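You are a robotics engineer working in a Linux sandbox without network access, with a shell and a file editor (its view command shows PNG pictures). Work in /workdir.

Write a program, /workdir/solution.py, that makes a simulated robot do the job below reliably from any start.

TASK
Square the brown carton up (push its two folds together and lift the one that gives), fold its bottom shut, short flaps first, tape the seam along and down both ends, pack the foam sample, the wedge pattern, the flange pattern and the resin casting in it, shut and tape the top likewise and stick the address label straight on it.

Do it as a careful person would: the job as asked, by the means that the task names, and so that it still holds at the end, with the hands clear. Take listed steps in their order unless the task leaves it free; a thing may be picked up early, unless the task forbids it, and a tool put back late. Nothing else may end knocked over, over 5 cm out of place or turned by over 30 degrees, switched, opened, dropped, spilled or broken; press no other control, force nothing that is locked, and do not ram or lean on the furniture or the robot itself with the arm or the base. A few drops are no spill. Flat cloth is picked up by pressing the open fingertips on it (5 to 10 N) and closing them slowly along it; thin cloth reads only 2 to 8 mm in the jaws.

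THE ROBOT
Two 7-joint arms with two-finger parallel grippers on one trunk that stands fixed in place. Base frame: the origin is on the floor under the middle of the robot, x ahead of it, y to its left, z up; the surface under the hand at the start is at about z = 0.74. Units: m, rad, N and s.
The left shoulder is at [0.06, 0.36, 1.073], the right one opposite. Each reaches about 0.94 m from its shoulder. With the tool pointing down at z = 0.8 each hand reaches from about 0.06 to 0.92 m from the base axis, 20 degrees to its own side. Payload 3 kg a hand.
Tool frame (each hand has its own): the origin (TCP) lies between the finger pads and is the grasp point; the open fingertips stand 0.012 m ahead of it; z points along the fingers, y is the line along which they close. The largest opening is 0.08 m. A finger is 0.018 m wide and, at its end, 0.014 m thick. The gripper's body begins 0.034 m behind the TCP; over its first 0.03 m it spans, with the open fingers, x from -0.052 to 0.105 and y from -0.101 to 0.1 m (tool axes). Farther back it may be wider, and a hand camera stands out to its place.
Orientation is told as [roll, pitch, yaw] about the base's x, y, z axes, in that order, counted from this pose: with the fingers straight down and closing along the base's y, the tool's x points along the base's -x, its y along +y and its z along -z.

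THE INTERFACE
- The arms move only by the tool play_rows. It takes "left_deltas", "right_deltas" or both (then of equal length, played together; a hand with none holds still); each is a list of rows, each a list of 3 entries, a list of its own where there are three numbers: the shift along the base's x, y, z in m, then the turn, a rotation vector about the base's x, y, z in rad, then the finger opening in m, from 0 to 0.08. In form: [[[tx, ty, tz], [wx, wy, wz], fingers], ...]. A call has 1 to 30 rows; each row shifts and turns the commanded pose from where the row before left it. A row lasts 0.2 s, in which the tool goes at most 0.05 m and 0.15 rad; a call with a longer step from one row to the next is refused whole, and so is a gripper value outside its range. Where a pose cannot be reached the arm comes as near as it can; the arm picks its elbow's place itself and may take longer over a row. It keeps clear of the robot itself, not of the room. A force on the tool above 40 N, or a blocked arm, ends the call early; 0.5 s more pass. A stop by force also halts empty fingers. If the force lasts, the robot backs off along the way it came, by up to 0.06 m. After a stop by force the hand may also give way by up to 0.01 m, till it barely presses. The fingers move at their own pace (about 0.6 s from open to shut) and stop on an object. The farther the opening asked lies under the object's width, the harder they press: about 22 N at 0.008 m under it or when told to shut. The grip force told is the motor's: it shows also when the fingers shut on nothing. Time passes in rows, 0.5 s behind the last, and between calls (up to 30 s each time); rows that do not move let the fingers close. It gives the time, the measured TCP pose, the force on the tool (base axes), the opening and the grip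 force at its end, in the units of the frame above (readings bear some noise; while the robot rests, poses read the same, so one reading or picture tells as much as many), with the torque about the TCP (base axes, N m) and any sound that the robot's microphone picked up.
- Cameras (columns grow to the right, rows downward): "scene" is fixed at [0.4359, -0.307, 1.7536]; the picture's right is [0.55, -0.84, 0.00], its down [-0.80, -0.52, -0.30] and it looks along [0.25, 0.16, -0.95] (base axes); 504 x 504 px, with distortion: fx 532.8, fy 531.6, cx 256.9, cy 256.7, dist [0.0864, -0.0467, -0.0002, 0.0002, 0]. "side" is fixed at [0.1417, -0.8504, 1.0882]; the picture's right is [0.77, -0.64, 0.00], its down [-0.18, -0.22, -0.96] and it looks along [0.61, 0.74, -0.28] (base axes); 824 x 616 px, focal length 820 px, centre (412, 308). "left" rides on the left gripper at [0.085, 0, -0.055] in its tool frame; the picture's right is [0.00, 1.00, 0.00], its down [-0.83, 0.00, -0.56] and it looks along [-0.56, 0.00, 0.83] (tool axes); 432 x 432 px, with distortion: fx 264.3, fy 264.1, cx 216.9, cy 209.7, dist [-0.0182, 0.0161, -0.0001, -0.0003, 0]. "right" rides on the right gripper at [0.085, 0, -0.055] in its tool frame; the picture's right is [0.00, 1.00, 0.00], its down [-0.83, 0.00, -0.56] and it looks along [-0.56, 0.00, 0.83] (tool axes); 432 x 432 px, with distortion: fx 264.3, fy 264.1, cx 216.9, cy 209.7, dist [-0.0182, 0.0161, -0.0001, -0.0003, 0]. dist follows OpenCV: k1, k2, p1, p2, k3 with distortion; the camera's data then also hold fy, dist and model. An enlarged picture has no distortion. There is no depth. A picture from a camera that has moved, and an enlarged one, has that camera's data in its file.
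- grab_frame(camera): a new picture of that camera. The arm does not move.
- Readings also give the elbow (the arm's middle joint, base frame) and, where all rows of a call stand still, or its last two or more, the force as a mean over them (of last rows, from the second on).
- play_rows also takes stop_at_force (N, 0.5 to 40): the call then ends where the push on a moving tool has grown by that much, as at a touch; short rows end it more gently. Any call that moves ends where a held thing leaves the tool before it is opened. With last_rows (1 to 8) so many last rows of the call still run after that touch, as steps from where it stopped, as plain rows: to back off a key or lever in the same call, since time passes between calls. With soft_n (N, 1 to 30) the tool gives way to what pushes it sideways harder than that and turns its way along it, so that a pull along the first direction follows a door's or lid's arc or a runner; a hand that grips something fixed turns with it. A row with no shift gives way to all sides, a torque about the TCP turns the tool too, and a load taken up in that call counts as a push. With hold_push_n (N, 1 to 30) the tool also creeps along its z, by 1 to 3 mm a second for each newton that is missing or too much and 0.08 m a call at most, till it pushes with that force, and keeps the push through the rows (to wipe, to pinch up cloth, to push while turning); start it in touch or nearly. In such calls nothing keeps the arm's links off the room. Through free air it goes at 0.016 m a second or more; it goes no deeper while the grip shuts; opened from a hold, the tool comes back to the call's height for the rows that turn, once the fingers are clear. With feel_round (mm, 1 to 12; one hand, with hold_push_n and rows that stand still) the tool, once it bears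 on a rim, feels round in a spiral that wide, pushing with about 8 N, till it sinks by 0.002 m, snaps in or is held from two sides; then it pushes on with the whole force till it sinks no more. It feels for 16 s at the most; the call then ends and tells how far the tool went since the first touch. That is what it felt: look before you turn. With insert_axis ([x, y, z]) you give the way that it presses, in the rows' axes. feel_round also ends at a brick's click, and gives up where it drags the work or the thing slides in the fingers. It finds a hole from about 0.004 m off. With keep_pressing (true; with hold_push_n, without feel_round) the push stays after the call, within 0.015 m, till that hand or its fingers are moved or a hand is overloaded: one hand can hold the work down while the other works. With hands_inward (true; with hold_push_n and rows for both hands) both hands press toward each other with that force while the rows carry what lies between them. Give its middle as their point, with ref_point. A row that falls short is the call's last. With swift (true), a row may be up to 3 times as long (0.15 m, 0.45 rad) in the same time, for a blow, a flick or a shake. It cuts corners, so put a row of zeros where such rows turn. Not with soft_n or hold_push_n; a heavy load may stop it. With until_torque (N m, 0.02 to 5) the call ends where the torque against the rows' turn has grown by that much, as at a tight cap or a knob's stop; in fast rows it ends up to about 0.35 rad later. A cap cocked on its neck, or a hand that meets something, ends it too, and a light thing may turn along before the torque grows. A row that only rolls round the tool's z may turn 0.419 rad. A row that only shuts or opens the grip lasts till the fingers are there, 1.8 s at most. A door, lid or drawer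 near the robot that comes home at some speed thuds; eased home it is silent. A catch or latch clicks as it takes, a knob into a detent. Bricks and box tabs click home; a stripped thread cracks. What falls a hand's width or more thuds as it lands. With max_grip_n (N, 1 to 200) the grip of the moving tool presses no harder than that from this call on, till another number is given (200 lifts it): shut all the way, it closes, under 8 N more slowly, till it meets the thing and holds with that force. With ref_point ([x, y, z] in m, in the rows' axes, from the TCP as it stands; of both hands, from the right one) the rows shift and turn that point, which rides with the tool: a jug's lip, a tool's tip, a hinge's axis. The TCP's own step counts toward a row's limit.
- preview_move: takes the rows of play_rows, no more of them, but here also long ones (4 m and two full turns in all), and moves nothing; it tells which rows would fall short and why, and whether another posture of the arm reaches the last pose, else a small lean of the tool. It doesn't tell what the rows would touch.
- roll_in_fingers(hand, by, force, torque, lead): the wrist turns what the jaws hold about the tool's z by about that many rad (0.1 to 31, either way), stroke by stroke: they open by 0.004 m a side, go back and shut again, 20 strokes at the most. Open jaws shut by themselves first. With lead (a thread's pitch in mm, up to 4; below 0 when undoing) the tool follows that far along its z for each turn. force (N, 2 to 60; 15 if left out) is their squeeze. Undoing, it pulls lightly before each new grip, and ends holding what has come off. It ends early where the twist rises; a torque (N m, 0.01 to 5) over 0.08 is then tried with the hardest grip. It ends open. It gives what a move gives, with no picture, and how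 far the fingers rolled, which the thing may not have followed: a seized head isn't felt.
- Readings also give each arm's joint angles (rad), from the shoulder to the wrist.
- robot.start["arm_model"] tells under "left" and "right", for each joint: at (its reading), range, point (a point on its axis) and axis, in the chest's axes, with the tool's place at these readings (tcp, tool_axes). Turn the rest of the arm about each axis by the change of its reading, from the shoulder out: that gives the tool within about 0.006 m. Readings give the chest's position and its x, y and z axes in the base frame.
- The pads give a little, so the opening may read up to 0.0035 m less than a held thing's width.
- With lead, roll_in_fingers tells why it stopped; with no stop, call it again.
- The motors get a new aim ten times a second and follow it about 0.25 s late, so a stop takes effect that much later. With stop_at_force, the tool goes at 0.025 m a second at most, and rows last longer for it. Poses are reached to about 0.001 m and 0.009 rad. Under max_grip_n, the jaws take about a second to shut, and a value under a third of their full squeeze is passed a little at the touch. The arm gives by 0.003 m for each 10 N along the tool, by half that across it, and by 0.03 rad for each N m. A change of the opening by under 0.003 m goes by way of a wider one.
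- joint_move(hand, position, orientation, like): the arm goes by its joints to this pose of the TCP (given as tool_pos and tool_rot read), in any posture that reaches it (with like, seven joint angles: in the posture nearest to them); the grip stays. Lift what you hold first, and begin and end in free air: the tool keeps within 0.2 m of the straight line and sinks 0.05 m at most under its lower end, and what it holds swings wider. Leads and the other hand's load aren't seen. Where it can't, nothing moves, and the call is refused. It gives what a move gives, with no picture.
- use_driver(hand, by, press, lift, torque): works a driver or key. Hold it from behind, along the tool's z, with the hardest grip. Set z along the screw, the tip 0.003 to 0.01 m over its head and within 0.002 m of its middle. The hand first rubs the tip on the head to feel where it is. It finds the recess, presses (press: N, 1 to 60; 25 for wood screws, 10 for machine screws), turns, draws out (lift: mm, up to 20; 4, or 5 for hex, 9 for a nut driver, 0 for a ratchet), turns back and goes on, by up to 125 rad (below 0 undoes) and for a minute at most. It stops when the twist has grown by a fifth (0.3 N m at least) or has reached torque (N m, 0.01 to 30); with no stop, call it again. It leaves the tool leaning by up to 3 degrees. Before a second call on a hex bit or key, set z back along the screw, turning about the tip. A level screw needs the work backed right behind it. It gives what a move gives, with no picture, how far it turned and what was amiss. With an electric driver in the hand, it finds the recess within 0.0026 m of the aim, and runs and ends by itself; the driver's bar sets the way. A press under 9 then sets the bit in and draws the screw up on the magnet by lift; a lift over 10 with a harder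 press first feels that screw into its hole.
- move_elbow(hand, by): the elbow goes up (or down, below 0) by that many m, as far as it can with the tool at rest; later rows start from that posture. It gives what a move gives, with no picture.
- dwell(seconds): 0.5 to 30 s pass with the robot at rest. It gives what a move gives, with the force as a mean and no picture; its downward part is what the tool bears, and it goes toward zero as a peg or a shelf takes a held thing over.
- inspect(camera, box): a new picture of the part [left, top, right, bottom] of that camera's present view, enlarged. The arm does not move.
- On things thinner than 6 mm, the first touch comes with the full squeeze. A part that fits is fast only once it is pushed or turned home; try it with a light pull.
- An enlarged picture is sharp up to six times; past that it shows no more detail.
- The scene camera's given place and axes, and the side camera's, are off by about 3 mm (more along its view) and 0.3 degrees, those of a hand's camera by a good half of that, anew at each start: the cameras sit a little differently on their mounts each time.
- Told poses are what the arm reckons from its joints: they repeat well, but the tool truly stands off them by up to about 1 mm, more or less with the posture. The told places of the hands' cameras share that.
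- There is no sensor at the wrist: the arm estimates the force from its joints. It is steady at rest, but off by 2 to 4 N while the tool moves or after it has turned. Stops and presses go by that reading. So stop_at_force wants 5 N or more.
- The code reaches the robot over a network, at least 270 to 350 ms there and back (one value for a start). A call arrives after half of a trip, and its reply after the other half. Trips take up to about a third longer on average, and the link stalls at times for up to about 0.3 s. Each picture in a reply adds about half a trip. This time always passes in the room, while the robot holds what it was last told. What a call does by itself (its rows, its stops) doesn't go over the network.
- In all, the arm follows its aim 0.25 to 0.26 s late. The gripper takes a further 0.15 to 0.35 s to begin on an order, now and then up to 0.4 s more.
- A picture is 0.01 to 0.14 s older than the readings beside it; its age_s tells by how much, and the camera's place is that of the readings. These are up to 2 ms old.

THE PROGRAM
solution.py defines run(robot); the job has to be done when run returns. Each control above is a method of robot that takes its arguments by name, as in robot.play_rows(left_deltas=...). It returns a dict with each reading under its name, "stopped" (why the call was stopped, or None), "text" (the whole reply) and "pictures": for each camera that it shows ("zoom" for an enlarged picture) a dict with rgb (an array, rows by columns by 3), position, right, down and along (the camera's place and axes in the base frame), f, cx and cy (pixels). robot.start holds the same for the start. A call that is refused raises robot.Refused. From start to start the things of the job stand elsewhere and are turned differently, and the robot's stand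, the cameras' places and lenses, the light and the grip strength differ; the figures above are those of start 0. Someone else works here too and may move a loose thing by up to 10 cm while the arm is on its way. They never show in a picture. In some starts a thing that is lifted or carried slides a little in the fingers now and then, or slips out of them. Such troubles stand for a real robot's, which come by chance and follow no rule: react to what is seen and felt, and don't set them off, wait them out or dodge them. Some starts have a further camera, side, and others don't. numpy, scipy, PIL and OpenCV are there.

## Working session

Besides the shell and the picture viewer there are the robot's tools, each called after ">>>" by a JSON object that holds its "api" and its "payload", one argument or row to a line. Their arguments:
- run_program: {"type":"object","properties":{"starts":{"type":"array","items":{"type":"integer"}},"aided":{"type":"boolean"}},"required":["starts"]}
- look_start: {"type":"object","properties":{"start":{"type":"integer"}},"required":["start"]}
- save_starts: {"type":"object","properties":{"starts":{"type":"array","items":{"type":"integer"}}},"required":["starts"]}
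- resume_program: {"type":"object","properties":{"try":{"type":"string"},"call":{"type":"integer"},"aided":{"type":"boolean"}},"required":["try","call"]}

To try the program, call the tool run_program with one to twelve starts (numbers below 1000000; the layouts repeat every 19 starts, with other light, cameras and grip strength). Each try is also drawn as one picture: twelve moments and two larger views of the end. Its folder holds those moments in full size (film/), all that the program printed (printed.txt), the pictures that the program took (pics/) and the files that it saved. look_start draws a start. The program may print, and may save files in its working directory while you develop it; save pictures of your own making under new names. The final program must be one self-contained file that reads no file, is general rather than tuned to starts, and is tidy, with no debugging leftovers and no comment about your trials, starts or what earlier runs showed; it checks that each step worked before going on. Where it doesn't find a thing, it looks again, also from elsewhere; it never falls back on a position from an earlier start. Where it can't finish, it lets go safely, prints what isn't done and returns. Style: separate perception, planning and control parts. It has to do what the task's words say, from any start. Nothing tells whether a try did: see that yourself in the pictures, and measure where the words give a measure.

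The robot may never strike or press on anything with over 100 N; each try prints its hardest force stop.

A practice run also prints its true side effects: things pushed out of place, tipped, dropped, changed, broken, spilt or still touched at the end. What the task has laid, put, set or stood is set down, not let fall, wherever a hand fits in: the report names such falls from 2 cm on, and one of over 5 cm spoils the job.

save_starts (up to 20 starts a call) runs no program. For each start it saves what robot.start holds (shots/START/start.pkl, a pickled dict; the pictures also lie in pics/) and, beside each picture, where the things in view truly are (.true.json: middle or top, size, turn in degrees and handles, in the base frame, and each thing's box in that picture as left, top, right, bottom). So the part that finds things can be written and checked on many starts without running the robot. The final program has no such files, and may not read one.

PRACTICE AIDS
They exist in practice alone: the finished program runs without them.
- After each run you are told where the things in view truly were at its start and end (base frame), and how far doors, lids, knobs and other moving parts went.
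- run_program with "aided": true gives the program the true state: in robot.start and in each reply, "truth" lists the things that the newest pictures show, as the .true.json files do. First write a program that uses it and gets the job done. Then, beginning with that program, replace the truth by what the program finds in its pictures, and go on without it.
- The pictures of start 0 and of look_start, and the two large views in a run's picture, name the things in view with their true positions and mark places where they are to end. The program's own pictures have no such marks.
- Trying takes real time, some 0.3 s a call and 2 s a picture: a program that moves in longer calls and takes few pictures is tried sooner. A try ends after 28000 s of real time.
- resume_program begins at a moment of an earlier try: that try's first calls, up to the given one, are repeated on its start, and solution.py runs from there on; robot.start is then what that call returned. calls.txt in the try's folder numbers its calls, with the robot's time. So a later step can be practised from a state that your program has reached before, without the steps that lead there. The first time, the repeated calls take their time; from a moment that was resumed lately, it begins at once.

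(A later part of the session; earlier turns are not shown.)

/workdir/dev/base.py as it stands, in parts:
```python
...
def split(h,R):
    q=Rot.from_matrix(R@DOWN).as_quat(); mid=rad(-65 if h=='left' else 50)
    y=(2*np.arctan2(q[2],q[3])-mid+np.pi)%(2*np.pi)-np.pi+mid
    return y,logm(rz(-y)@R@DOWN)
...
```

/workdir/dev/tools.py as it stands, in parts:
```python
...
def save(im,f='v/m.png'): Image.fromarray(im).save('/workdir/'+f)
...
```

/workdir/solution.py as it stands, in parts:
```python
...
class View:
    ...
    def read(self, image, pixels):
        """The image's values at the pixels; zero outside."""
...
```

View /workdir/runs/070_start137/film.png

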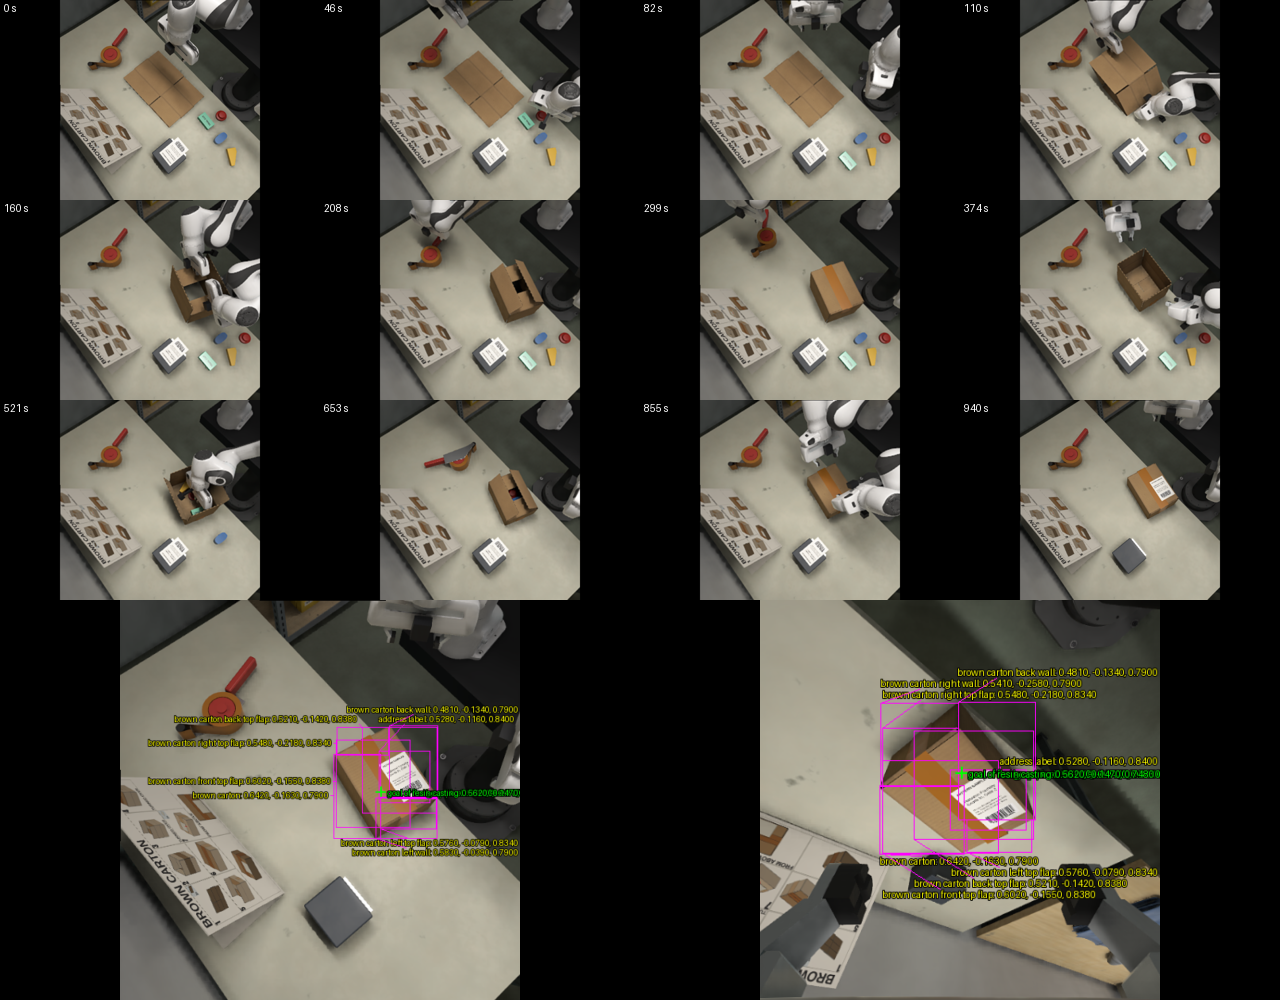

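```bash
cd /workdir && for s in 133 135 136 137; do echo "=== $s"; cat runs/070_start$s/printed.txt | tail -40; done; cmp runs/070_start137/solution.py solution.py && echo same
```

```text
=== 133
Could not tape the bottom: stopped in row 22 (right hand): the held thing left the tool; the commanded pose is now the measured one
All done.
=== 135
Could not tape the bottom: stopped in row 12 (right hand): the held thing left the tool; the commanded pose is now the measured one
All done.
=== 136
Could not tape the bottom: stopped in row 2 (right hand): the held thing left the tool; the commanded pose is now the measured one
All done.
=== 137
Could not make room for the carton: stopped in row 5 (left hand): the held thing left the tool; the commanded pose is now the measured one
Could not tape the bottom: stopped in row 14 (right hand): the held thing left the tool; the commanded pose is now the measured one
Could not tape the top: stopped in row 21 (right hand): the held thing left the tool; the commanded pose is now the measured one
All done.
same
```

```bash
cd /workdir && python3 - <<'E'
from PIL import Image
import glob
W=420
im=Image.new('RGB',(4*W,2*W))
for i,s in enumerate([133,135,136,137]):
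    f=sorted(glob.glob(f'runs/070_start{s}/film/*'))
    print(s,[x.split('/')[-1] for x in f])
    sc=[x for x in f if 'end' not in x.split('/')[-1]] or f
    for j,p in enumerate([sc[0],sc[11] if len(sc)>11 else sc[-1]]):
        im.paste(Image.open(p).convert('RGB').resize((W,W)),(i*W,j*W))
im.save('v/firstlast.png')
E
grep -nE "open\(|pickle|np\.load|imread|imwrite|truth|TODO|start [0-9]" solution.py | head; python3 -c "import ast;ast.parse(open('/workdir/solution.py').read());print('ok')"
```

```text
133 ['00_0s.png', '01_34s.png', '02_76s.png', '03_106s.png', '04_153s.png', '05_195s.png', '06_284s.png', '07_357s.png', '08_495s.png', '09_614s.png', '10_809s.png', '11_861s.png']
135 ['00_0s.png', '01_37s.png', '02_79s.png', '03_106s.png', '04_135s.png', '05_174s.png', '06_262s.png', '07_338s.png', '08_425s.png', '09_534s.png', '10_745s.png', '11_872s.png']
136 ['00_0s.png', '01_29s.png', '02_72s.png', '03_103s.png', '04_136s.png', '05_185s.png', '06_262s.png', '07_330s.png', '08_410s.png', '09_512s.png', '10_713s.png', '11_819s.png']
137 ['00_0s.png', '01_46s.png', '02_82s.png', '03_110s.png', '04_160s.png', '05_208s.png', '06_299s.png', '07_374s.png', '08_521s.png', '09_653s.png', '10_855s.png', '11_940s.png']
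1974:    def let_fingers_open(self):
2086:                    self.let_fingers_open()
2329:                self.let_fingers_open()
ok
```

View /workdir/v/firstlast.png

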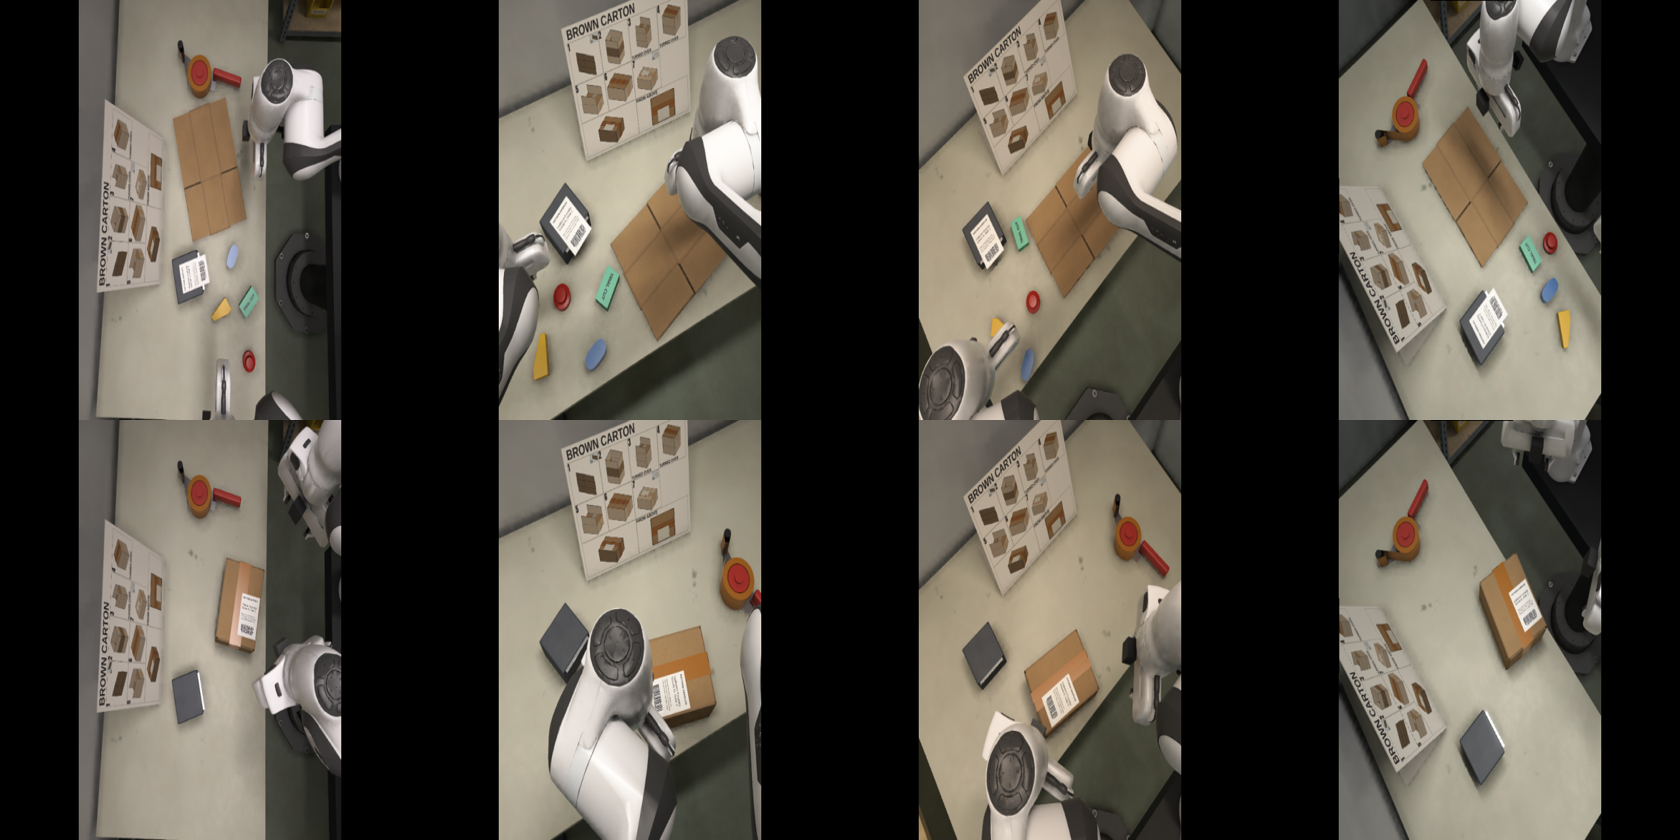

